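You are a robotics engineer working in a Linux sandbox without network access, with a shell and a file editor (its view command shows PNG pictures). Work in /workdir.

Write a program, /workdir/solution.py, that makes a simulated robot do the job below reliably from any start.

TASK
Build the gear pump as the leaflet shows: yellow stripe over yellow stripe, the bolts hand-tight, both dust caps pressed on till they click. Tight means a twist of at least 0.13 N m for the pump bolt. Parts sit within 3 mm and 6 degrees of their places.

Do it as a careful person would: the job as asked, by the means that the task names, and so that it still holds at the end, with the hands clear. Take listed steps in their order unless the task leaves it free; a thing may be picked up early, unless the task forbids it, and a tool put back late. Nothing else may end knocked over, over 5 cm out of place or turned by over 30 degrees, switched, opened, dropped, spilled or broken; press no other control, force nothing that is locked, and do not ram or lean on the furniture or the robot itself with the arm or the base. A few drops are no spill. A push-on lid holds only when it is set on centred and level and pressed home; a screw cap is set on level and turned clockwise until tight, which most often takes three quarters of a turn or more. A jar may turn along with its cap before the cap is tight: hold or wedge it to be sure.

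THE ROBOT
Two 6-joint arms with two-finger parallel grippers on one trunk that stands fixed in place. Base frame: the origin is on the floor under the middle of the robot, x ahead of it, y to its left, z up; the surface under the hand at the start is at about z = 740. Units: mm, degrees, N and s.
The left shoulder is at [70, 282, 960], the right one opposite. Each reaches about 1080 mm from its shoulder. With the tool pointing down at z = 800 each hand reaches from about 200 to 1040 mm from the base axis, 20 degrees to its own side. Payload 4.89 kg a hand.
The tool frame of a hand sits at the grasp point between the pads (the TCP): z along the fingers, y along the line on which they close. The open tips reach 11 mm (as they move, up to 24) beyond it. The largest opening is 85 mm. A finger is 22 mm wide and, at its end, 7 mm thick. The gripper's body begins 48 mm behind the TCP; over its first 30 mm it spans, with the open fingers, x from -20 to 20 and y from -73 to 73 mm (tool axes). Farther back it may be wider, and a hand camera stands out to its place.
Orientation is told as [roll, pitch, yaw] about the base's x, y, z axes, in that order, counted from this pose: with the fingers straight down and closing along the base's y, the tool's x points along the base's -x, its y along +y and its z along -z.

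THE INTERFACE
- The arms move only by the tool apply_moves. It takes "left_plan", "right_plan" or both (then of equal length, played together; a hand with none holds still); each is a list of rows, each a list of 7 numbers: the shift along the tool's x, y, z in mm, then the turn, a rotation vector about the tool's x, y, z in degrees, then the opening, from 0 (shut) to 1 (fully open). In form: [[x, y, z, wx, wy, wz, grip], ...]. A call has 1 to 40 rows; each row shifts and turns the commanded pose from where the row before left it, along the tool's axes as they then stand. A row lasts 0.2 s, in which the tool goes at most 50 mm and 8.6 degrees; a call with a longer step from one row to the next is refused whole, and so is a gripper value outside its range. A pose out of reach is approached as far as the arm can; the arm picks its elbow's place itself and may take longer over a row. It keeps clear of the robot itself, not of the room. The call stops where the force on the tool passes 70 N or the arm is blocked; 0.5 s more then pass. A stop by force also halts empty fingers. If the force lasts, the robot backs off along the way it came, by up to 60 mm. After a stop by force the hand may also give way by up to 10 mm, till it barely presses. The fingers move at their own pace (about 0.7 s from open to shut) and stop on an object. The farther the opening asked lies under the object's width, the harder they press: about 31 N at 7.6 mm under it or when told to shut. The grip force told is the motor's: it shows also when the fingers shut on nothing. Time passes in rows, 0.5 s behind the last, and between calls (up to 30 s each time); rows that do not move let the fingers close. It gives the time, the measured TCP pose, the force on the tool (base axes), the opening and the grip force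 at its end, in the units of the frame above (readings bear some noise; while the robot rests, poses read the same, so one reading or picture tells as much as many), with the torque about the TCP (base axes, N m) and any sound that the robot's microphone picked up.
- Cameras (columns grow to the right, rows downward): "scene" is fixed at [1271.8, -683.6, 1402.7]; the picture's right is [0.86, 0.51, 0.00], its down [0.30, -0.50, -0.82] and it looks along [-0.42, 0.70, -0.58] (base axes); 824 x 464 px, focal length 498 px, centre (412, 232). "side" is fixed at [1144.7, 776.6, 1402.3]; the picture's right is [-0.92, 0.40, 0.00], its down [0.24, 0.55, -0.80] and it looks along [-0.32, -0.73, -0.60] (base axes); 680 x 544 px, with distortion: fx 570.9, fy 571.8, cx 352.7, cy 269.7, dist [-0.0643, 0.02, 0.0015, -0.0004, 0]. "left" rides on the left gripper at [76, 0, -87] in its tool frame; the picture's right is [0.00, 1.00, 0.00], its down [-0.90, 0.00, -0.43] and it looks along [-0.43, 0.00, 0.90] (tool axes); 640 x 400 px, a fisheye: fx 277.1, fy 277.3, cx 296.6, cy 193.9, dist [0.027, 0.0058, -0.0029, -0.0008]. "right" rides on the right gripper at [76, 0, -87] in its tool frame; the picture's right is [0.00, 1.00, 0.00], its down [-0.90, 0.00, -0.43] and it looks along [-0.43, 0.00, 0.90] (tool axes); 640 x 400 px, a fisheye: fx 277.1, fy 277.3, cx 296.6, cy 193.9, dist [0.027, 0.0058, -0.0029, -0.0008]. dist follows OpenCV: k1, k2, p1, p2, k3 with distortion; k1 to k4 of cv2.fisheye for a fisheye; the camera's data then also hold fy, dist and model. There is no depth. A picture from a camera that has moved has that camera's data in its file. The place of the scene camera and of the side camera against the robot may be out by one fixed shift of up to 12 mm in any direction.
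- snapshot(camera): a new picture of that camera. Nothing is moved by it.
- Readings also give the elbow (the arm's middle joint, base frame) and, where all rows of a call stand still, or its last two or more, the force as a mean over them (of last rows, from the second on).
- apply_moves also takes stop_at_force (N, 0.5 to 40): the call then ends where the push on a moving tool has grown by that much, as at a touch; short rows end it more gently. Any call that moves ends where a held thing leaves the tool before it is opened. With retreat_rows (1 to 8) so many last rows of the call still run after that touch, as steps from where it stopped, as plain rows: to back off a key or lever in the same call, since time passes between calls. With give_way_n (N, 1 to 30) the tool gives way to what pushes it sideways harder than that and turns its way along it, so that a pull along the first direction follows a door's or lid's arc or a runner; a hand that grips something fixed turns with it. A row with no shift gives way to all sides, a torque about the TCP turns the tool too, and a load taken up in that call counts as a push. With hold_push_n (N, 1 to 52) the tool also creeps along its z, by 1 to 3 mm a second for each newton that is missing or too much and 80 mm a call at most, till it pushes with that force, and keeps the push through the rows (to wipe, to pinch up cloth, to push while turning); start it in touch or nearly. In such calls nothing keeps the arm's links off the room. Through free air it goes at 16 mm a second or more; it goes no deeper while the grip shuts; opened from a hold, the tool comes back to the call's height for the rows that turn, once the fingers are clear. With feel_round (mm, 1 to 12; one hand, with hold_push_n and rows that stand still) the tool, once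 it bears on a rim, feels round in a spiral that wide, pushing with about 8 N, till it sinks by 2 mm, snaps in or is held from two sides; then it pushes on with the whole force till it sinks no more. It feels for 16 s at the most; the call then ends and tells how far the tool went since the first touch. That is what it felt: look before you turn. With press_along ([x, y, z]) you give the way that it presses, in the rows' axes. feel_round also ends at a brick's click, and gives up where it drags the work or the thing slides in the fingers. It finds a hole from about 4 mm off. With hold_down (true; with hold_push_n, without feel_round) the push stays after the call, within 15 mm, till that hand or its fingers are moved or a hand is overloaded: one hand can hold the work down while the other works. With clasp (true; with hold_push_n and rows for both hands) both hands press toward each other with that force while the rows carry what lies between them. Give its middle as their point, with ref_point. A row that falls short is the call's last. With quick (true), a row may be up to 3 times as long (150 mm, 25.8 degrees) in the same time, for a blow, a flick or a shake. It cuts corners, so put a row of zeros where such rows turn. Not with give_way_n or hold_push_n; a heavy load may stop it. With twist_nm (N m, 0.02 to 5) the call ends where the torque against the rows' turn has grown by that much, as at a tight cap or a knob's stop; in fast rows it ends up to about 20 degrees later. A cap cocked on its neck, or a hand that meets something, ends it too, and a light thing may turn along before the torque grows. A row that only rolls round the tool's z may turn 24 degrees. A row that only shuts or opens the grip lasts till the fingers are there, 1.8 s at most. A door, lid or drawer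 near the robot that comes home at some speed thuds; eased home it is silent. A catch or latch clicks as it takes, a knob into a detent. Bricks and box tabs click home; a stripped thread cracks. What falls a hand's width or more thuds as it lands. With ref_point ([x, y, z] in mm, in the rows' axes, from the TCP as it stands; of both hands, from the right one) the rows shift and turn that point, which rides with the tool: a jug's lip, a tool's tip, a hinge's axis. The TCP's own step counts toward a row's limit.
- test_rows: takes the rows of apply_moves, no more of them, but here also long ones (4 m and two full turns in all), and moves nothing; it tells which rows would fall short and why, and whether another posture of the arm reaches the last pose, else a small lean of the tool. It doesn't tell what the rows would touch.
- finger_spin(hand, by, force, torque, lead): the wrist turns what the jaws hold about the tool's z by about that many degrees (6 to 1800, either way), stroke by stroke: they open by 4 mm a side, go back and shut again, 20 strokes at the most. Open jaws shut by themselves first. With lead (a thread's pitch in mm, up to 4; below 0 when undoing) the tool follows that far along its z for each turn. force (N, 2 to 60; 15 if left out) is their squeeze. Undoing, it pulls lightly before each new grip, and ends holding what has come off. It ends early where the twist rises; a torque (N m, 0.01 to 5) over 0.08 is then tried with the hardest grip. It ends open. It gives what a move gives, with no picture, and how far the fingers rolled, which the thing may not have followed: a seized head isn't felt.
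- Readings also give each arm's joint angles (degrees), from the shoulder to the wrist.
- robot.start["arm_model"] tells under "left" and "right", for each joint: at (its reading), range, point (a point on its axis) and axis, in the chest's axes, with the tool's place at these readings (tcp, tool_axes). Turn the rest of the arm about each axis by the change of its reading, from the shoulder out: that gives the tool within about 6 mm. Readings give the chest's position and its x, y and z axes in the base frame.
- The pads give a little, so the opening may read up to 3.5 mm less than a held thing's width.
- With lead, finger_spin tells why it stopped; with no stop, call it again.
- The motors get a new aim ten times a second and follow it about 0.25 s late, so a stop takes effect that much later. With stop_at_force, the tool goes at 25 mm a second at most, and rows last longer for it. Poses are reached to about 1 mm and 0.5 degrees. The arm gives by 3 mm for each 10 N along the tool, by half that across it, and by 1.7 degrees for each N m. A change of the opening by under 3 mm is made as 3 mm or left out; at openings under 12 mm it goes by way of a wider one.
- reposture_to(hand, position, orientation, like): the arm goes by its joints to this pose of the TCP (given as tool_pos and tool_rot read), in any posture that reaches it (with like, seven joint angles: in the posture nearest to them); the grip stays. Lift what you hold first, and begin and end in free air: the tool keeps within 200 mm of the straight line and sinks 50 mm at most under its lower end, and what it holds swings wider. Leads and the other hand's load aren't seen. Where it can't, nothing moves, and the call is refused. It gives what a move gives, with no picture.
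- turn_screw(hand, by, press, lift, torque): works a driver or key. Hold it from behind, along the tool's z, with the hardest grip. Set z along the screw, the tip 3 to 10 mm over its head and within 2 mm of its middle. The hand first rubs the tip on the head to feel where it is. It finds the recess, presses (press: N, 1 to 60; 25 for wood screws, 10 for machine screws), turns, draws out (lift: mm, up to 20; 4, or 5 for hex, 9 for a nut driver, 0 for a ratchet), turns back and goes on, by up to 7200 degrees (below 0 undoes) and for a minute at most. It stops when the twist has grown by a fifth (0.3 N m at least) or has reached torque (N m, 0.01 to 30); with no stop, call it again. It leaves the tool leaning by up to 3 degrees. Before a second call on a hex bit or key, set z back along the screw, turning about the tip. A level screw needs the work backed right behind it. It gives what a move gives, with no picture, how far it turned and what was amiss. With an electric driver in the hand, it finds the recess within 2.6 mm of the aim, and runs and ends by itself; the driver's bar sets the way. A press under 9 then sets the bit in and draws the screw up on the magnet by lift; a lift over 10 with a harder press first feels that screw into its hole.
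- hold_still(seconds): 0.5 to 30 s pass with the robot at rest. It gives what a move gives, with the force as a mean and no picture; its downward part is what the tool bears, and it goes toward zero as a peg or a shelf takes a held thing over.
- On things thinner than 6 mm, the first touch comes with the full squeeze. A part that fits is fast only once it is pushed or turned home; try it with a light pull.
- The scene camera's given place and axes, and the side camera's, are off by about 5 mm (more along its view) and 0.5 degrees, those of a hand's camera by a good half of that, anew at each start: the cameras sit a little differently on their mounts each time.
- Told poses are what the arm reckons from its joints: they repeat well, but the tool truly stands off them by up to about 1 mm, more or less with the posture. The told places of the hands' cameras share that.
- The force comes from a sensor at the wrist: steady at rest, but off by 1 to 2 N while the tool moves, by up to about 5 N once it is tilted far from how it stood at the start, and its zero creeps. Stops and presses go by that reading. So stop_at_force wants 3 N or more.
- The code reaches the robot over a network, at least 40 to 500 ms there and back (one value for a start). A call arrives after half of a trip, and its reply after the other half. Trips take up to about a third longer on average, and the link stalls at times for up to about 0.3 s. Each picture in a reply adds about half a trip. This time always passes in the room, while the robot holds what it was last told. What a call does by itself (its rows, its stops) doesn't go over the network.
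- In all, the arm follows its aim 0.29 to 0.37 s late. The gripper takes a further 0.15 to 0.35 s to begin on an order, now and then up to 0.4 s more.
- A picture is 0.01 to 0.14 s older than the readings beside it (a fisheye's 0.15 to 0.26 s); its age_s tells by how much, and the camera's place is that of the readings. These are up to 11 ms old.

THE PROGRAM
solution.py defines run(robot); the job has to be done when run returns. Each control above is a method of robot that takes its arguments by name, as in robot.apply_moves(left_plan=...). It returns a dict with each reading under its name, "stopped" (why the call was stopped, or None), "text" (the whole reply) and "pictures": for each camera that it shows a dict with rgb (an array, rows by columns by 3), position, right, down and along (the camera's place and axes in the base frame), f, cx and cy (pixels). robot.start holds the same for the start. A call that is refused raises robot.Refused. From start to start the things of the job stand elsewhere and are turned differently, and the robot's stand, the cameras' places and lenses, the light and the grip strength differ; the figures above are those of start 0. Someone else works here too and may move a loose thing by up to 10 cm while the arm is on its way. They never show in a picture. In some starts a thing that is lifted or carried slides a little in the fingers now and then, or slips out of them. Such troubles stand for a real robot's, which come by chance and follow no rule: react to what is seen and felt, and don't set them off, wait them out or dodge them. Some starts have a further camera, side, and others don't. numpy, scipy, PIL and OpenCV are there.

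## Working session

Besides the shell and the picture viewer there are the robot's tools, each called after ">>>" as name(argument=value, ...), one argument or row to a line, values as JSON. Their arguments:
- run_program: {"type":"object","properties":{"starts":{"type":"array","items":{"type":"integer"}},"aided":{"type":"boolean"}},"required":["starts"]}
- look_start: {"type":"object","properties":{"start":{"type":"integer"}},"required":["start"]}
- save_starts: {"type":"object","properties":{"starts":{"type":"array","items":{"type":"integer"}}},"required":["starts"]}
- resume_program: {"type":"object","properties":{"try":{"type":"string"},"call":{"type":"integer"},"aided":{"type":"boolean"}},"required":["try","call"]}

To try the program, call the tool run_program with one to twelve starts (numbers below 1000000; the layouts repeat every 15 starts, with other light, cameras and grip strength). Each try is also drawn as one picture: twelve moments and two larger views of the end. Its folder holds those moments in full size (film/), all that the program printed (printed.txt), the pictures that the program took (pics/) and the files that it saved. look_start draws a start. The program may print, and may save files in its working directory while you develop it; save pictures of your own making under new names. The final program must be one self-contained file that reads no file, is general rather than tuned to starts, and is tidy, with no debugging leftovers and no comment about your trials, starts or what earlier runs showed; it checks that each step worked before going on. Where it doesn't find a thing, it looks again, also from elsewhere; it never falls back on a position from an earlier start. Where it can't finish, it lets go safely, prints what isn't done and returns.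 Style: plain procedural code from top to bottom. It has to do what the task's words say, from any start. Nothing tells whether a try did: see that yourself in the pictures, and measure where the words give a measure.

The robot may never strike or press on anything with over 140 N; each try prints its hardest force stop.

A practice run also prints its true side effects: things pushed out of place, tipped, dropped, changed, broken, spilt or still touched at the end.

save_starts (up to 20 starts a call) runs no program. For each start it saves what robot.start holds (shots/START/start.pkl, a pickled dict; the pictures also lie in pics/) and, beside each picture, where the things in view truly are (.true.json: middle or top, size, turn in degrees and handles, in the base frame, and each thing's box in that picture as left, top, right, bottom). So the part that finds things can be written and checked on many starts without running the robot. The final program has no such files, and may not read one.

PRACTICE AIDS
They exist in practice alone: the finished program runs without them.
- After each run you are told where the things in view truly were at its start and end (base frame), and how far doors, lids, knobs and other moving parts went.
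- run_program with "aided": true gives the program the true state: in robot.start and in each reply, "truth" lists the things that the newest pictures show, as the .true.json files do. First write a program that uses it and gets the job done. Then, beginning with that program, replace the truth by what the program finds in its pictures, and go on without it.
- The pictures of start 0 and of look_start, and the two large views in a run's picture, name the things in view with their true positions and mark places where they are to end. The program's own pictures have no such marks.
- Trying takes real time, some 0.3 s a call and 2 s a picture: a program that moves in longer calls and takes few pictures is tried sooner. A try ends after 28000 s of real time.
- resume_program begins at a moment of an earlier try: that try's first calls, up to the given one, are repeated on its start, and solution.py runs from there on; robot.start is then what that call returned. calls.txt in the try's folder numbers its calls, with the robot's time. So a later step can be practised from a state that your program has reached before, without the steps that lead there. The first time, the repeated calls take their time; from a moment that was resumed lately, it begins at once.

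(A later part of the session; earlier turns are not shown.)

```bash
cd /workdir && ls && cat dev.json && wc -l src/*.py solution.py
```

```text
build.py
data
dev.json
dry
old
pics
runs
shots
solution.py
src
src_027
src_030
src_031
src_032
src_034
src_036
src_043
src_044
src_050
start0
tools
view
{}
    24 src/00_head.py
    83 src/05_kit.py
   174 src/10_geometry.py
   177 src/15_arm.py
   191 src/20_motion.py
   166 src/30_camera.py
   117 src/35_finding.py
   399 src/40_survey.py
   407 src/50_grips.py
   384 src/60_handling.py
   183 src/70_run.py
  2521 solution.py
  4826 total
```

```bash
cd /workdir && cat src/60_handling.py
```

```text
# ---------------------------------------------------------------- taking and leaving

def pose_like(thing, wanted):
    """Of the poses that put a part where it is, the one most like the wanted one."""
    if thing["way"] != "lying" and thing["kind"] not in PLATES:
        return shifted(wanted, (thing["pose"] - wanted)[:3, 3])
    poses = same_poses(thing["kind"], thing["way"], thing["pose"])
    return poses[np.argmin(gap(poses, wanted)[1])]


def draw_back(hand, rise=0.0):
    """Lifts the hand straight by rise, and takes it on to where it has room."""
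    start, balls, things = raised(world["aim"][hand], rise), carried_balls(hand), obstacles(hand)
    ways = unit(np.vstack([UP, UP - start[:3, 2], -start[:3, 2], UP + ring(1, 8), 0.12 * UP + ring(1, 12)]))
    reaches = np.arange(0, 61, 4.0)
    poses = np.array([shifted(start, reach * way) for way in ways for reach in reaches])
    joints = joints_for(hand, poses)
    able, joints = within_ranges(joints).reshape(len(ways), -1), np.nan_to_num(joints)
    room = room_at(hand, joints, balls, things).reshape(-1, *able.shape)
    able &= (room >= np.minimum(room[..., :1] - 0.4, 3)).all(0)
    able[:, 0] = True
    shut_room = room_at(hand, joints, balls if world["held"] else hand_balls(0), things).min(0).reshape(able.shape)
    merit = np.minimum(np.minimum(room.min(0), shut_room), 18) - 0.03 * reaches + 2 * ways[:, 2:]
    goal = poses[np.argmax(np.where(np.cumprod(able, 1), merit, -np.inf))]
    if not play(hand, between(world["aim"][hand], start, 4) + between(start, goal, 5), stop_at_force=16):
        raise Trouble("the hand is caught")
    take_up_drift(hand)


def holds(hand, width):
    return -3.5 < opening(hand) - width < 2.5 and opening(hand) > world["grip"][hand] + 1.5


def close_in(thing, plan):
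    """Brings the open fingers round a part, looking twice. Gives False where it has moved too far for the plan."""
    hand, grip = plan["hand"], plan["grip"]
    world["grip"][hand] = grip["open"]
    travel(hand, plan["from"] @ grip["tool"] @ frame((0, 0, -STAND_OFF)))
    for back, nearer in ((STAND_OFF, 22), (22, 0)):
        if not spot(thing, look(hand)) and back == STAND_OFF and not thing.get("confirmed"):
            log("   not seen", middle_of(thing), true_near(thing))  # DEV
            search_near(thing)
            return False
        pose = pose_like(thing, plan["from"])
        tool, (distance, angle) = pose @ grip["tool"], gap(pose, plan["from"])
        log("   close in", back, thing["way"], middle_of(thing), "moved %.1f %.1f" % (distance, angle), true_near(thing))  # DEV
        blocked = np.isinf(strain(hand, tool[None], grip["open"], obstacles(hand, thing)))
        if distance > 6 or angle > 12 or blocked:
            if back < STAND_OFF:
                draw_back(hand)
            return False
        lined_up = tool @ frame((0, 0, 4 - back))
        if not play(hand, between(world["aim"][hand], lined_up, 4, 2) + between(lined_up, tool @ frame((0, 0, -nearer)), 4), stop_at_force=6):
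            log("   stopped at", (inverse(tool) @ tool_pose(hand))[:3, 3])  # DEV
            if gap(tool_pose(hand), tool)[0] > 3:
                raise Trouble("something is in the fingers' way")
            play(hand, [raised(world["aim"][hand], 1)])
    return True


def ease_off(hand):
    """Turns a held plate level while lifting its lower end, which frees one that is cocked on a dowel."""
    start = world["aim"][hand]
    pose = start @ world["held"]["pose"]
    low, high = sorted(carry(pose, [(-DOWEL_X, 0, 4), (DOWEL_X, 0, 4)]), key=lambda point: point[2])
    level = raised(turned(start, np.degrees(np.cross(pose[:3, 2], UP)), low), high[2] - low[2])
    play(hand, between(start, level, 1.5, 1), stop_at_force=25)
    log("   eased off", (tool_pose(hand) - level)[:3, 3], force_on(hand), world["reply"]["stopped"])  # DEV


def pick(thing, plan):
    """Takes a part up and notes how it sits in the fingers. Gives False where the plan has to be made anew."""
    hand, grip = plan["hand"], plan["grip"]
    if not close_in(thing, plan):
        return False
    set_grip(hand, grip["width"] - 4 if thing["kind"] in CAPS else 0)
    log("   gripped", opening(hand), force_on(hand))  # DEV
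    if not holds(hand, grip["width"]):
        if thing.get("confirmed") and opening(hand) < world["grip"][hand] + 2:
            world["ruled out"].append(dict(thing))
        set_grip(hand, grip["open"])
        draw_back(hand)
        search_near(thing)
        raise Trouble("the fingers missed the " + thing["kind"])
    pose, share = fit_resting(thing, [look(hand)], others(thing), 0.7, spans=(3, 2, 1.5))
    log("   fit gripped", (inverse(tool_pose(hand)) @ (pose - thing["pose"]))[:3, 3], "share %.2f" % share)  # DEV
    if share > 0.5:
        thing["pose"] = pose
    place = pose_like(thing, plan["from"])
    slip = inverse(tool_pose(hand)) @ place @ grip["tool"]
    log("   slip", slip[:3, 3], turn_of(slip))  # DEV
    seat = frame(slip[:3, 3] * (1, 0, 1), turn_of(slip) * (0, 1, 0)) @ inverse(grip["tool"])
    rise = thing["sunk"] + 5 if thing["sunk"] else 3
    world["held"] = {"thing": thing, "pose": seat, "grip": grip, "from": place, "mouth": place[2, 3] + rise}
    if thing["kind"] in PLATES and thing["sunk"] and 2.5 < np.degrees(np.arccos(min(place[2, 2], 1))) < 20:
        ease_off(hand)
    draw_back(hand, rise)
    return True


def check_hold(hand):
    """Makes sure that the part is still held, and follows it where it has slid in the fingers."""
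    held, kind, view = world["held"], world["held"]["thing"]["kind"], look(hand)
    if not holds(hand, held["grip"]["width"]):
        raise Trouble("the " + kind + " has left the fingers")
    tool, pinch = tool_pose(hand), (0, 0, tip_reach(held["grip"]["width"]) - 8)
    down = -tool[2, :3] * (1, 0, 1)

    def slide_for(numbers):
        return numbers[0] * down + (numbers[1], numbers[4], numbers[2])

    def seat_for(numbers):
        return shifted(turned(held["pose"], (0, numbers[3], 0), pinch), slide_for(numbers))

    def fit_for(aside, spread, spans):
        start = np.array([0, aside, 0, 0, 0])
        change, share = fit_edges(held["thing"], lambda change: [(view, tool @ seat_for(start + change))], spread, spans)
        return start + change, share

    numbers, share = fit_for(0, (0.5, 0.15, 0.15, 0.4, 0.3), (2.5, 2, 1.5))
    asides = both_ways(0, 10, 20, 30, 40) if kind in PLATES and share < 0.5 else [0]
    wide, wide_share = max((fit_for(aside, (4, 2, 2, 4, 0.3), (10, 7, 5, 3, 2, 1.5)) for aside in asides), key=lambda one: one[1])
    log("   in hand", numbers, "%.2f" % share, "wide", wide, "%.2f" % wide_share, "width", opening(hand))  # DEV
    keep_view(view, held["thing"], tool @ seat_for(numbers), "held")  # DEV
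    log_true(held["thing"], tool, held["pose"])  # DEV
    if wide_share > max(share + 0.2, 0.55):
        numbers, share = wide, wide_share
    if share > 0.5:
        held["pose"] = seat_for(numbers * (1, 1, 1, 1, 0))
        if length(slide_for(numbers)) > 17:
            raise Trouble("the " + kind + " has slid too far in the fingers")


def swing(thing, plan):
    """Pinches a lying part askew, so that it swings round, and lets go of it again."""
    if close_in(thing, plan):
        set_grip(plan["hand"], 0)
        thing["pose"] = pose_like(thing, plan["from"]) @ plan["grip"]["swing"]
        set_grip(plan["hand"], plan["grip"]["open"])
        draw_back(plan["hand"])
        search_near(thing)


def shove_from(thing, plan):
    """Takes the shut fingers near their start. Gives that pose, or None where the part has moved since the plan was made."""
    hand, before = plan["hand"], thing["pose"]
    world["grip"][hand] = 0
    travel(hand, plan["tool"] @ frame((0, 0, -STAND_OFF)))
    if not spot(thing, look(hand)) and not thing.get("confirmed"):
        search_near(thing)
        return None
    distance, angle = gap(pose_like(thing, before), before)
    log("   shove: moved %.1f %.1f" % (distance, angle), true_near(thing))  # DEV
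    return plan["tool"] if distance < 3.5 and angle < 10 else None


def drag(thing, plan):
    """Draws a part over the bench under the shut fingertips."""
    hand, tool = plan["hand"], shove_from(thing, plan)
    if tool is not None:
        feel(hand, raised(tool, 6) @ frame((0, 0, -4)), 6)
        if abs(feel(hand, raised(world["aim"][hand], -16), 4, 1.5) - 7) > 5:
            raise Trouble("the fingertips missed the " + thing["kind"])
        start = world["aim"][hand]
        press(hand, [start] * 8 + between(start, shifted(start, plan["shift"]), 4), 9)
        thing["pose"] = shifted(thing["pose"], (tool_pose(hand) - start)[:3, 3] * (1, 1, 0))
        draw_back(hand, 10)
        search_near(thing)


def sweep(thing, plan):
    """Pushes a part over the bench ahead of the shut fingertips."""
    hand, tool = plan["hand"], shove_from(thing, plan)
    if tool is not None:
        if feel(hand, tool, 5) > 3:
            raise Trouble("something is in the fingers' way")
        start = raised(world["aim"][hand], 0.5)
        left = feel(hand, shifted(start, plan["shift"]), 9)
        thing["pose"] = shifted(plan["to"], -left * unit(plan["shift"]))
        feel(hand, shifted(world["aim"][hand], -6 * unit(plan["shift"])), 9)
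        draw_back(hand)
        search_near(thing)


def slide_leaflet(_, plan):
    """Pushes the leaflet's stand along with the shut fingertips, and looks where it has come to."""
    hand, back, (foot, leaflet) = plan["hand"], -15 * unit(plan["shift"]), named("leaflet", "leaflet foot")
    world["grip"][hand] = 0
    travel(hand, shifted(plan["tool"], back))
    feel(hand, shifted(plan["tool"], plan["shift"]), 20)
    glide(hand, shifted(plan["tool"], back), 6)
    views = looks_at(carry(plan["tool"], (0, 0, tip_reach(0))), 170, 2)
    fits = [fit_resting(dict(leaflet, pose=shifted(leaflet["pose"], share * plan["shift"])), views, others(leaflet), 4, spans=(8, 6, 4, 3, 2))
            for share in (1, 0.5, 0)]
    log("   slid", [((one[0] - leaflet["pose"])[:3, 3], "%.2f" % one[1]) for one in fits])  # DEV
    leaflet["pose"] = max(fits, key=lambda one: one[1])[0]
    foot["pose"] = leaflet["pose"] @ inverse(frame(*LEAFLET_ON_FOOT))


def let_go(hand, pose, width):
    thing, world["held"] = world["held"]["thing"], None
    thing["pose"] = pose
    set_grip(hand, width)
    draw_back(hand)


def set_down(hand, pose, rise=0.0):
    """Sets the held part down in this pose; rise is the depth of the hole that it goes into."""
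    held = world["held"]
    travel(hand, raised(pose, rise + 12) @ inverse(held["pose"]))
    if not work_in(hand, pose, 8 if rise < 10 else 4, 4):
        raise Trouble("the " + held["thing"]["kind"] + " could not be set down")
    let_go(hand, pose, held["grip"]["open"])


def fetch(thing, plan):
    """Takes a part to another rest on the bench. One that may topple there is looked at anew; a cap's ends look alike, and keep their sides."""
    if pick(thing, plan):
        set_down(plan["hand"], plan["to"])
        unsteady = plan["way"] != thing["way"] or "gear" in thing["kind"]
        thing.update(make_rest(plan["way"]), pose=plan["rest"], confirmed=False)
        found = unsteady and search_near(thing)
        if found and found["kind"] in CAPS and found["pose"][:3, 2] @ plan["rest"][:3, 2] < 0 and found["way"] == "lying" == plan["way"]:
            found["pose"] = end_for_end(found)


# ---------------------------------------------------------------- fitting

def force_on(hand):
    return np.array(world["reply"][hand + "_wrist_force"])


def circle(hand, radius, about):
    """One round under a light push, with a slight twist about a point."""
    centre = raised(world["aim"][hand], -2.2)
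    rounds = zip(ring(radius, 10), ring(0.4 * radius, 5).tolist() * 2)
    poses = [shifted(turned(centre, twist[1] * UP, about), shift) for shift, twist in rounds]
    play(hand, [centre, *poses, poses[0], centre, raised(centre, 2.2)])


def work_in(hand, goal, slack, beyond):
    """Lowers the held part to a pose under a light push, and feels for the way wherever it catches."""
    held, tries, level, hanging = world["held"], 0, np.inf, force_on(hand)
    kind, tool = held["thing"]["kind"], raised(goal, -beyond) @ inverse(held["pose"])
    while tries < 5:
        glide(hand, shifted(tool, (world["aim"][hand] - tool)[2, 3] * UP), 1.5)
        left = feel(hand, tool, 5, 1.0 if kind in PLATES else 1.6) - beyond
        log("   felt left %.1f" % left, "force", force_on(hand) - hanging, "moment", np.array(world["reply"][hand + "_moment"]), "off", (tool_pose(hand) - tool)[:2, 3], world["reply"]["stopped"])  # DEV
        if not holds(hand, held["grip"]["width"]):
            raise Trouble("the " + kind + " has left the fingers")
        if left < slack:
            return True
        tries, level = 0 if left < level - 2 else tries + 1, min(level, left)
        about = carry(tool @ held["pose"], (0, 0, 0))
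        if kind == "drive gear" and abs(left - 22) < 5:
            glide(hand, raised(world["aim"][hand], 3))
            tool = turned(tool, (9, -18, 27, -36, 13, 9)[tries] * UP, about)
        elif kind not in PLATES and tries in (0, 2):
            press(hand, [world["aim"][hand]] * 2, 9, feel_round=3 + tries)
            log("   feel_round", (tool_pose(hand) - tool)[:3, 3], {k: v for k, v in world["reply"].items() if not k.startswith(("left", "right", "chest", "text", "pictures", "truth"))})  # DEV
            if (tool_pose(hand) - tool)[2, 3] - beyond < left - 2:
                tool = shifted(tool, (tool_pose(hand) - tool)[:3, 3] * (1, 1, 0))
                if (tool_pose(hand) - tool)[2, 3] - beyond < slack:
                    return True
            else:
                glide(hand, raised(world["aim"][hand], 4))
        else:
            circle(hand, 0.8 + 0.45 * tries, about)
            side = (force_on(hand) - hanging) * (1, 1, 0)
            log("   circle", (tool_pose(hand) - tool)[:3, 3], force_on(hand) - hanging)  # DEV
            tool = shifted(tool, np.clip(side / 6, -0.6, 0.6))
    return False


def ease_down(hand, seat):
    """Opens the fingers a little and draws them off, so that a bolt's flange rides down their edges instead of falling."""
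    held, start = world["held"], world["aim"][hand]
    off = shifted(seat, (start @ held["pose"] - seat)[:3, 3] * (1, 1, 0)) @ held["grip"]["off"]
    set_grip(hand, 14)
    play(hand, between(start, off, 1, 2), stop_at_force=16)
    log("   ease down", (tool_pose(hand) - off)[:3, 3], force_on(hand), world["reply"]["stopped"])  # DEV


def fit(thing, plan):
    """Takes a part to its place in the pump, works it in and lets go."""
    if not pick(thing, plan):
        return
    hand, held, step, seat = plan["hand"], world["held"], plan["step"], plan["to"]
    rise, lift = step[2] - step[1][2], release_lift(step, plan["grip"])
    travel(hand, raised(seat, rise + 13) @ inverse(held["pose"]))
    held["mouth"] = seat[2, 3] + rise + 8
    for _ in range(3):
        check_hold(hand)
        feel(hand, raised(seat, rise + 5) @ inverse(held["pose"]), 8, 4)
        take_up_drift(hand)
        if work_in(hand, raised(seat, lift), 2.5 if lift else 6, 0 if lift else 3):
            if "off" in plan["grip"]:
                ease_down(hand, seat)
            thing.update(make_rest("upright", seat[2, 3]), fitted=step)
            return let_go(hand, seat, plan["grip"]["release"])
        feel(hand, raised(seat, rise + 13) @ inverse(held["pose"]), 16)
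    raise Trouble("the " + step[0] + " does not go in")


def over_part(step, width, low, tilts, yaws, leads=0.0):
    """Takes the handier hand, with this opening, over a fitted part. Gives it, and its pose with the tips at low."""
    choices = []
    for hand in SIDE:
        places = [(seat_pose(hand, step) @ flat(0, 0, 0, yaw), tilt) for yaw in yaws for tilt in both_ways(*tilts)]
        poses = np.array([tips_at(place, tilt, low + 12, width, leads * np.sign(tilt)) for place, tilt in places])
        extra = np.array([abs(tilt) / 10 for _, tilt in places])
        if step[0] == "bolt":
            extra = 5 * extra + np.nan_to_num(joints_for(hand, poses)[:, 5] / 60) ** 2
        pose, cost = easiest(hand, poses, width, extra)
        choices.append((cost + 1.2 * (hand != world["busy"]), hand, pose))
    cost, hand, pose = min(choices)
    if np.isinf(cost):
        raise Trouble("the " + step[0] + " is out of reach")
    world["grip"][hand] = width
    travel(hand, pose)
    return hand, raised(pose, -12)


def touch_top(step):
    """Feels how far over its due height a fitted part's top stands, and rubs it down where it is caught."""
    kind = step[0]
    top = thickness_of(kind) if kind in PLATES else height_of(kind)
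    width, yaws = (50, (0, 180)) if kind in PLATES else (15 * (kind == "bushing"), range(0, 360, 15))
    hand, tool = over_part(step, width, top, (0, 3, 6, 9, 14), yaws, 8.0)
    for radius in (1.0, 1.8, 2.5, 0):
        over = feel(hand, raised(tool, -10), 5, 1.6) - 10
        log("   touch", hand, "over %.1f" % over)  # DEV
        if over < 2.2 or not radius:
            return hand, tool, over
        circle(hand, radius, tool[:3, 3])


def follow_cover(thing):
    """Measures how the cover sits within its play. Gives whether its stripe lies over the base's."""
    hand, seat = world["busy"], seat_pose(world["busy"], STEPS[10])
    views = looks_at(carry(seat, (0, 0, 28)), 75, 1, [hand])
    pose, share = fit_resting(dict(thing, pose=seat), views, others(thing), 1.0, 0.3, (4, 3, 2, 1.5))
    keep_view(views[0], thing, pose, "cover")  # DEV
    shift = inverse(seat) @ pose
    log("   cover", shift[:3, 3], turn_of(shift), "share %.2f" % share)  # DEV
    if share > 0.5:
        world["cover shift"] = flat(*shift[:2, 3], 0, yaw_of(shift))
    right, wrong = (evidence(dict(thing, pose=seat @ flat(0, 0, 0, yaw)), views, []) for yaw in (0, 180))
    log("   cover stripe %.2f %.2f" % (right, wrong))  # DEV
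    return wrong < right + 0.1


def tighten(step):
    """Turns a bolt that stands in its hole till the twist rises. The fingertips stay level with its head's last place."""
    hand, tool = over_part(step, 29, height_of("bolt") - BOLT_TRAVEL - 6, (0, 2, 4), range(0, 360, 15))
    log("   spin tilt %.1f" % np.degrees(np.arccos(-tool[2, 2])), joints_for(hand, tool))  # DEV
    for _ in range(6):
        set_grip(hand, 29)
        glide(hand, raised(tool, max((tool_pose(hand) - tool)[2, 3], 2)), 4)
        if feel(hand, tool, 6, 2) > 2:
            raise Trouble("the fingers do not get round the bolt")
        reply = note(world["robot"].finger_spin(hand=hand, by=600, torque=0.3, lead=0.1))
        world["aim"][hand], world["grip"][hand] = tool_pose(hand), opening(hand)
        log("   spin", (tool_pose(hand) - tool)[:3, 3], opening(hand), reply[hand + "_moment"], {k: v for k, v in reply.items() if not k.startswith(("left", "right", "chest", "text", "pictures", "truth"))})  # DEV
        tight = any(words in str(reply["stopped"]) for words in ("twist", "too hard"))
        if tight:
            break
    set_grip(hand, 29)
    draw_back(hand, 10)
    return tight


def press_home(hand, tool):
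    """Presses on a cap, harder and harder, till it snaps."""
    for push in (25, 38, 52):
        if "snap" not in world["sounds"]:
            if push < 40:
                feel(hand, raised(tool, -25), push, 1.5)
            else:
                press(hand, [world["aim"][hand]] * 10, push)
            log("   pressed", push, (tool_pose(hand) - tool)[2, 3], force_on(hand), world["sounds"])  # DEV
    return "snap" in world["sounds"]
```

```bash
cd /workdir && cat src/70_run.py && cat src/00_head.py && cat src/05_kit.py
```

```text
# ---------------------------------------------------------------- the job

PATIENCE = 6


def recover(on_the_spot):
    """Brings the working hand back to a known state, empty and in free air. A held part is put back, or set down on the spot."""
    hand, held = world["busy"], world["held"]
    if hand is None:
        return
    world["aim"][hand] = tool_pose(hand)
    if not held or not holds(hand, held["grip"]["width"]):
        world["held"] = None
        if held:
            held["thing"]["pose"] = shifted(held["from"], (tool_pose(hand) @ held["pose"] - held["from"])[:3, 3] * (1, 1, 0))
        draw_back(hand)
    elif on_the_spot:
        feel(hand, raised(world["aim"][hand], BENCH - world["aim"][hand][2, 3]), 5)
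        let_go(hand, tool_pose(hand) @ held["pose"], held["grip"]["open"])
    else:
        draw_back(hand, max(held["mouth"] - (tool_pose(hand) @ held["pose"])[2, 3], 0))
        set_down(hand, held["from"], held["thing"]["sunk"])
    if held:
        search_near(held["thing"])


def attempt(action, *arguments):
    """Gives the action's result, or False after a trouble, from which it recovers."""
    try:
        return action(*arguments)
    except Exception as trouble:
        world["troubles"].append(str(trouble))
        print("Trouble:", trouble)
        log_trouble()  # DEV
    for on_the_spot in (False, False, True, True):
        try:
            recover(on_the_spot)
            return False
        except Exception as trouble:
            print("Trouble:", trouble)
            log_trouble()  # DEV
    raise Trouble("the hand could not be freed")


def move_part(thing, step):
    """One move toward getting this part into the pump or, with no step, to a handier place."""
    moved, plan = plan_move(thing, step)
    if not plan:
        search_near(thing)
        raise Trouble("no grip on the " + thing["kind"])
    log("  plan", moved["kind"], middle_of(moved), moved["way"], plan["move"].__name__, plan["hand"], "tilt %.0f" % np.degrees(np.arccos(-plan["tool"][2, 2])), "cost %.1f" % plan["cost"], plan.get("way", ""), plan["shift"] if "shift" in plan else plan["to"][:3, 3])  # DEV
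    try:
        plan["move"](moved, plan)
    except Trouble:
        world["failed"].append(plan["tool"])
        raise


def place_part(step):
    """Makes the next move for a step. What has fallen on the pump comes first, then what has strayed, then the handiest."""
    fallen = [thing for thing in loose(*COUNTS) if distance_to([finished_pump()], carry(thing["pose"], skin_of(thing["kind"]))).min() < 1]
    parts = fallen or [thing for thing in loose(step[0]) if thing.get("confirmed")] or loose(step[0])
    if parts:
        thing = min(parts, key=lambda thing: least_cost(pick_options(thing)))
        move_part(thing, step if thing["kind"] == step[0] else None)
    elif not search_everywhere(step[0]):
        raise Trouble("no " + step[0] + " is to be seen")


def unseat(thing, step, over, yaw):
    """Takes a part that sits wrongly in the pump for a loose one, so that it is lifted out and put in anew."""
    pose = raised(thing["pose"], over) @ flat(0, 0, 0, yaw)
    thing.update(pose=pose, floor=pose[2, 3], on=named("base")[0], sunk=max(step[2] - step[1][2] - over, 1), fitted=False, confirmed=True)
    raise Trouble("the " + step[0] + " sits wrongly")


def finish_part(step):
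    """Checks a placed part by touch, and tightens or presses it. One that is not there is searched for."""
    kind, thing = step[0], fitted_part(step)
    hand, tool, over = touch_top(step)
    sunk = BOLT_TRAVEL if kind == "bolt" else 0
    pressed = kind in CAPS and abs(over) < 4 and press_home(hand, tool)
    draw_back(hand, 4)
    if over < -sunk - 3:
        world["ruled out"].append(dict(thing))
        search_near(thing)
        return False
    if over > (4 if kind in CAPS else 2.2):
        unseat(thing, step, over, 0)
    if kind == "cover" and not follow_cover(thing):
        unseat(thing, step, over, 180)
    if kind == "bolt":
        tight = tighten(step)
        hand, tool, over = touch_top(step)
        draw_back(hand, 4)
        follow_cover(named("cover")[0])
        if not tight and over < 1.5 - sunk:
            unseat(thing, step, over, 0)
        if not tight or over > 1.5 - sunk:
            raise Trouble("the bolt is not tight on the cover")
        thing["pose"] = raised(thing["pose"], over)
    if kind in CAPS and not pressed:
        raise Trouble("the " + kind + " has not clicked")
    return True


def do_step(step):
    """Places and finishes a part, in as many moves as it takes, till one trouble keeps coming back."""
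    world["sounds"], world["troubles"] = "", []
    for _ in range(28):
        if not fitted_part(step):
            attempt(place_part, step)
        if fitted_part(step) and attempt(finish_part, step):
            return
        if any(world["troubles"].count(trouble) >= PATIENCE for trouble in world["troubles"]):
            break
    raise Trouble("too many attempts at the " + step[0])


def check_the_map():
    """Looks more closely at the parts that showed only faintly, and for those that did not show."""
    for thing in loose(*COUNTS):
        if thing["floor"] == BENCH and thing["score"] < 0.24:
            attempt(search_near, thing)
    for kind, count in COUNTS.items():
        for _ in range(count - len(named(kind))):
            attempt(search_everywhere, kind)


def fetch_early():
    """Moves to handier places the parts that the growing pump would put out of reach."""
    for turn in range(12):
        awkward = [thing for thing in loose(*COUNTS) if not thing["sunk"] and gets_out_of_reach(thing)]
        if not awkward or len(world["troubles"]) > PATIENCE:
            return
        attempt(move_part, awkward[turn % len(awkward)], None)


def put_leaflet_back():
    """Slides the leaflet home where it has been moved beyond its leeway. Gives whether it is within that."""
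    for leaflet in named("leaflet"):
        if length(leaflet["pose"][:3, 3] - leaflet["home"]) > LEAFLET_LEEWAY + 8:
            plan = slide_plan(0)
            if np.isinf(plan["cost"]):
                raise Trouble("the leaflet is out of reach")
            slide_leaflet(leaflet, plan)
            return False
    return True


def build():
    if not any(attempt(learn_the_bench) for _ in range(3)):
        raise Trouble("the bench could not be mapped")
    check_the_map()
    fetch_early()
    while world["steps"]:
        do_step(world["steps"][0])
        world["steps"].pop(0)
    if not any(attempt(put_leaflet_back) for _ in range(4)):
        raise Trouble("the leaflet is not back in its place")


def clear_the_hands():
    for _ in range(3):
        if world["busy"]:
            attempt(park, world["busy"])


def run(robot):
    robot = watch(robot)  # DEV
    world.update({"robot": robot, "reply": robot.start, "sounds": "", "busy": None, "held": None, "things": [], "pump": {},
                  "ruled out": [], "surveys": 0, "troubles": [], "failed": [], "cover shift": np.eye(4), "steps": list(STEPS)})
    world.update(aim={hand: tool_pose(hand) for hand in SIDE}, grip=dict.fromkeys(SIDE, 85.0), mount=dict.fromkeys(SIDE, np.eye(4)))
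    for stage in (build, clear_the_hands):
        try:
            stage()
        except Exception as trouble:
            print("Stopped:", trouble)
            log_trouble()  # DEV
    print("Not done: " + ", ".join(step[0] for step in world["steps"]) if world["steps"] else "The pump is built.")
    summary()  # DEV
"""Builds the gear pump as its leaflet shows. Units: mm, degrees, N.

The hands' cameras map the bench and are calibrated on the pump's base. Each part is then
looked at closely, gripped, set down and gripped anew where reach asks for it, worked into
its place under a light push, and checked by touch.
"""
import functools
import itertools

import cv2
import numpy as np
from scipy import ndimage
from scipy.spatial.transform import Rotation

BENCH = 740.0
SIDE = {"left": 1, "right": -1}
DOWN = np.diag([-1.0, 1.0, -1.0, 1.0])
UP = np.array([0.0, 0.0, 1.0])

world = {}


class Trouble(Exception):
    """Something that another attempt may get over."""


# ---------------------------------------------------------------- the kit

# Logarithms of red over green, blue over green and brightness, each relative to the bench mat.
COLOURS = {"mat": (0, 0, 0), "orange": (0.61, -0.2, 0), "slate": (0.08, 0.23, 0.2), "wood": (0.38, -0.2, 0.2),
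           "bronze": (0.5, -0.62, 0.1), "steel": (0.16, 0.15, 0.5), "grey": (0.14, 0.17, 0.1),
           "black": (0.16, 0.15, -0.4), "yellow": (0.33, -0.8, 0.4),
           "red": (1.15, 0.06, 0), "blue": (-0.24, 0.72, 0)}


def slab(colour, size_x, size_y, low, high, corner=4.0, at=(0, 0), edged=True):
    """A box with rounded upright edges; edged says that its outline shows well in pictures."""
    return {"colour": colour, "middle": np.array([*at, (low + high) / 2]), "corner": corner, "edged": edged,
            "half": np.array([size_x, size_y, high - low]) / 2, "chamfer": 0.0}


def rod(colour, diameter, low, high, at=(0, 0), edged=True, chamfer=0.0):
    return dict(slab(colour, diameter, diameter, low, high, diameter / 2, at, edged), chamfer=chamfer)


def pair(x, radius):
    return [(-x, 0, radius), (x, 0, radius)]


BORE_X, DOWEL_X, PORT_Y = 15.5, 46.0, 15.0
BOLT_PLACES = [(-42, -19), (42, 19), (42, -19), (-42, 19)]
BOLT_HOLES = [(x, y, 5.6) for x, y in BOLT_PLACES]
STRIPE_X = -27.5
FOOT_PLATE = 8.0
LEAFLET_ON_FOOT = ((0, -9, 137), (60, 0, 0))

# Each shape stands on z = 0 as in the finished pump; the holes are in its first piece, a cap's from below.
PIECES = {
    "leaflet": [slab(None, 420, 305, -1.5, 1.5, 1)],
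    "leaflet foot": [slab("no mat", 420, 190, 0, 6, 1)],
    "base": [slab("slate", 108, 58, 42, 62), slab("orange", 170, 100, 0, FOOT_PLATE, 2, edged=False),
             *(slab(None, 14, 58, FOOT_PLATE, 42, 1, (x, 0), False) for x in (-46, 46)),
             *(slab(None, 90, 10, 7, FOOT_PLATE, 1, (0, y), False) for y in (-40, 40))],
    "tall rack": [slab("wood", 190, 50, 0, 60)],
    "low rack": [slab("wood", 180, 40, 0, 45)],
    "plate stand": [slab(None, 96, 72, 0, 8.5)],
    "wear plate": [slab("bronze", 108, 58, 0, 8)],
    "housing": [slab("steel", 108, 58, 0, 22)],
    "cover": [slab("black", 108, 58, 0, 28), slab("yellow", 8, 17, 27, 28.2, 0.5, (STRIPE_X, -20.5)),
              rod(None, 15.5, 28, 42, (0, PORT_Y)), rod(None, 10.5, 28, 42, (0, -PORT_Y))],
    "drive gear": [rod("grey", 12, 0, 100, chamfer=1.0), rod("grey", 36, 56, 78, edged=False)],
    "idler gear": [rod("grey", 12, 0, 62, chamfer=1.0), rod("grey", 36, 18, 40, edged=False)],
    "dowel": [rod("grey", 8, 0, 50, chamfer=1.0)],
    "bushing": [rod("bronze", 20, 0, 20, chamfer=0.4)],
    "bolt": [rod("steel", 10, 21, 65), rod("grey", 9, 0, 21), rod("steel", 20, 65, 67), rod("steel", 17, 67, 76)],
    "red cap": [rod("red", 18, 0, 18, chamfer=0.7)],
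    "blue cap": [rod("blue", 23, 0, 18, chamfer=0.7)],
}
HOLES = {
    "base": pair(BORE_X, 10.3) + pair(DOWEL_X, 4.2) + BOLT_HOLES,
    "wear plate": pair(BORE_X, 10.7) + pair(DOWEL_X, 4.4) + BOLT_HOLES,
    "housing": pair(BORE_X, 18.7) + pair(DOWEL_X, 4.4) + BOLT_HOLES,
    "cover": BOLT_HOLES,
    "bushing": [(0, 0, 6.5)],
    "red cap": [(0, 0, 6.0)],
    "blue cap": [(0, 0, 8.5)],
}
SHELVES = {"wear plate": 9, "idler gear": 42, "dowel": 34}
PLATES, CAPS = ("wear plate", "housing", "cover"), ("red cap", "blue cap")
COUNTS = {"wear plate": 1, "housing": 1, "cover": 1, "idler gear": 1, "drive gear": 1, "dowel": 2,
          "bushing": 4, "red cap": 1, "blue cap": 1, "bolt": 4}
SMALL = [kind for kind in COUNTS if kind not in PLATES]

# The leaflet's steps: the part, the place of its foot in the base's frame, and the height at which it first meets a guide.
STEPS = ([("bushing", (x, 0, 50), 62) for x in (-BORE_X, BORE_X)]
         + [("dowel", (x, 0, 50), 62) for x in (-DOWEL_X, DOWEL_X)]
         + [("wear plate", (0, 0, 62), 100), ("idler gear", (BORE_X, 0, 52), 70), ("drive gear", (-BORE_X, 0, 14), 70),
            ("housing", (0, 0, 70), 114)]
         + [("bushing", (x, 0, 92), 114) for x in (-BORE_X, BORE_X)]
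         + [("cover", (0, 0, 92.7), 114)]
         + [("bolt", (x, y, 62), 121) for x, y in BOLT_PLACES]
         + [("red cap", (0, -PORT_Y, 122), 135), ("blue cap", (0, PORT_Y, 122), 135)])
BOLT_TRAVEL = 6.0

# The width by which an upright part is held, and how far down it the fingertips may reach.
HOLDS = {"bushing": (20, 8), "dowel": (8, 30), "idler gear": (12, 44), "drive gear": (12, 82), "bolt": (18, 68.5),
         "red cap": (18, 6), "blue cap": (23, 6), "wear plate": (58, 1), "housing": (58, 4), "cover": (58, 8)}
```

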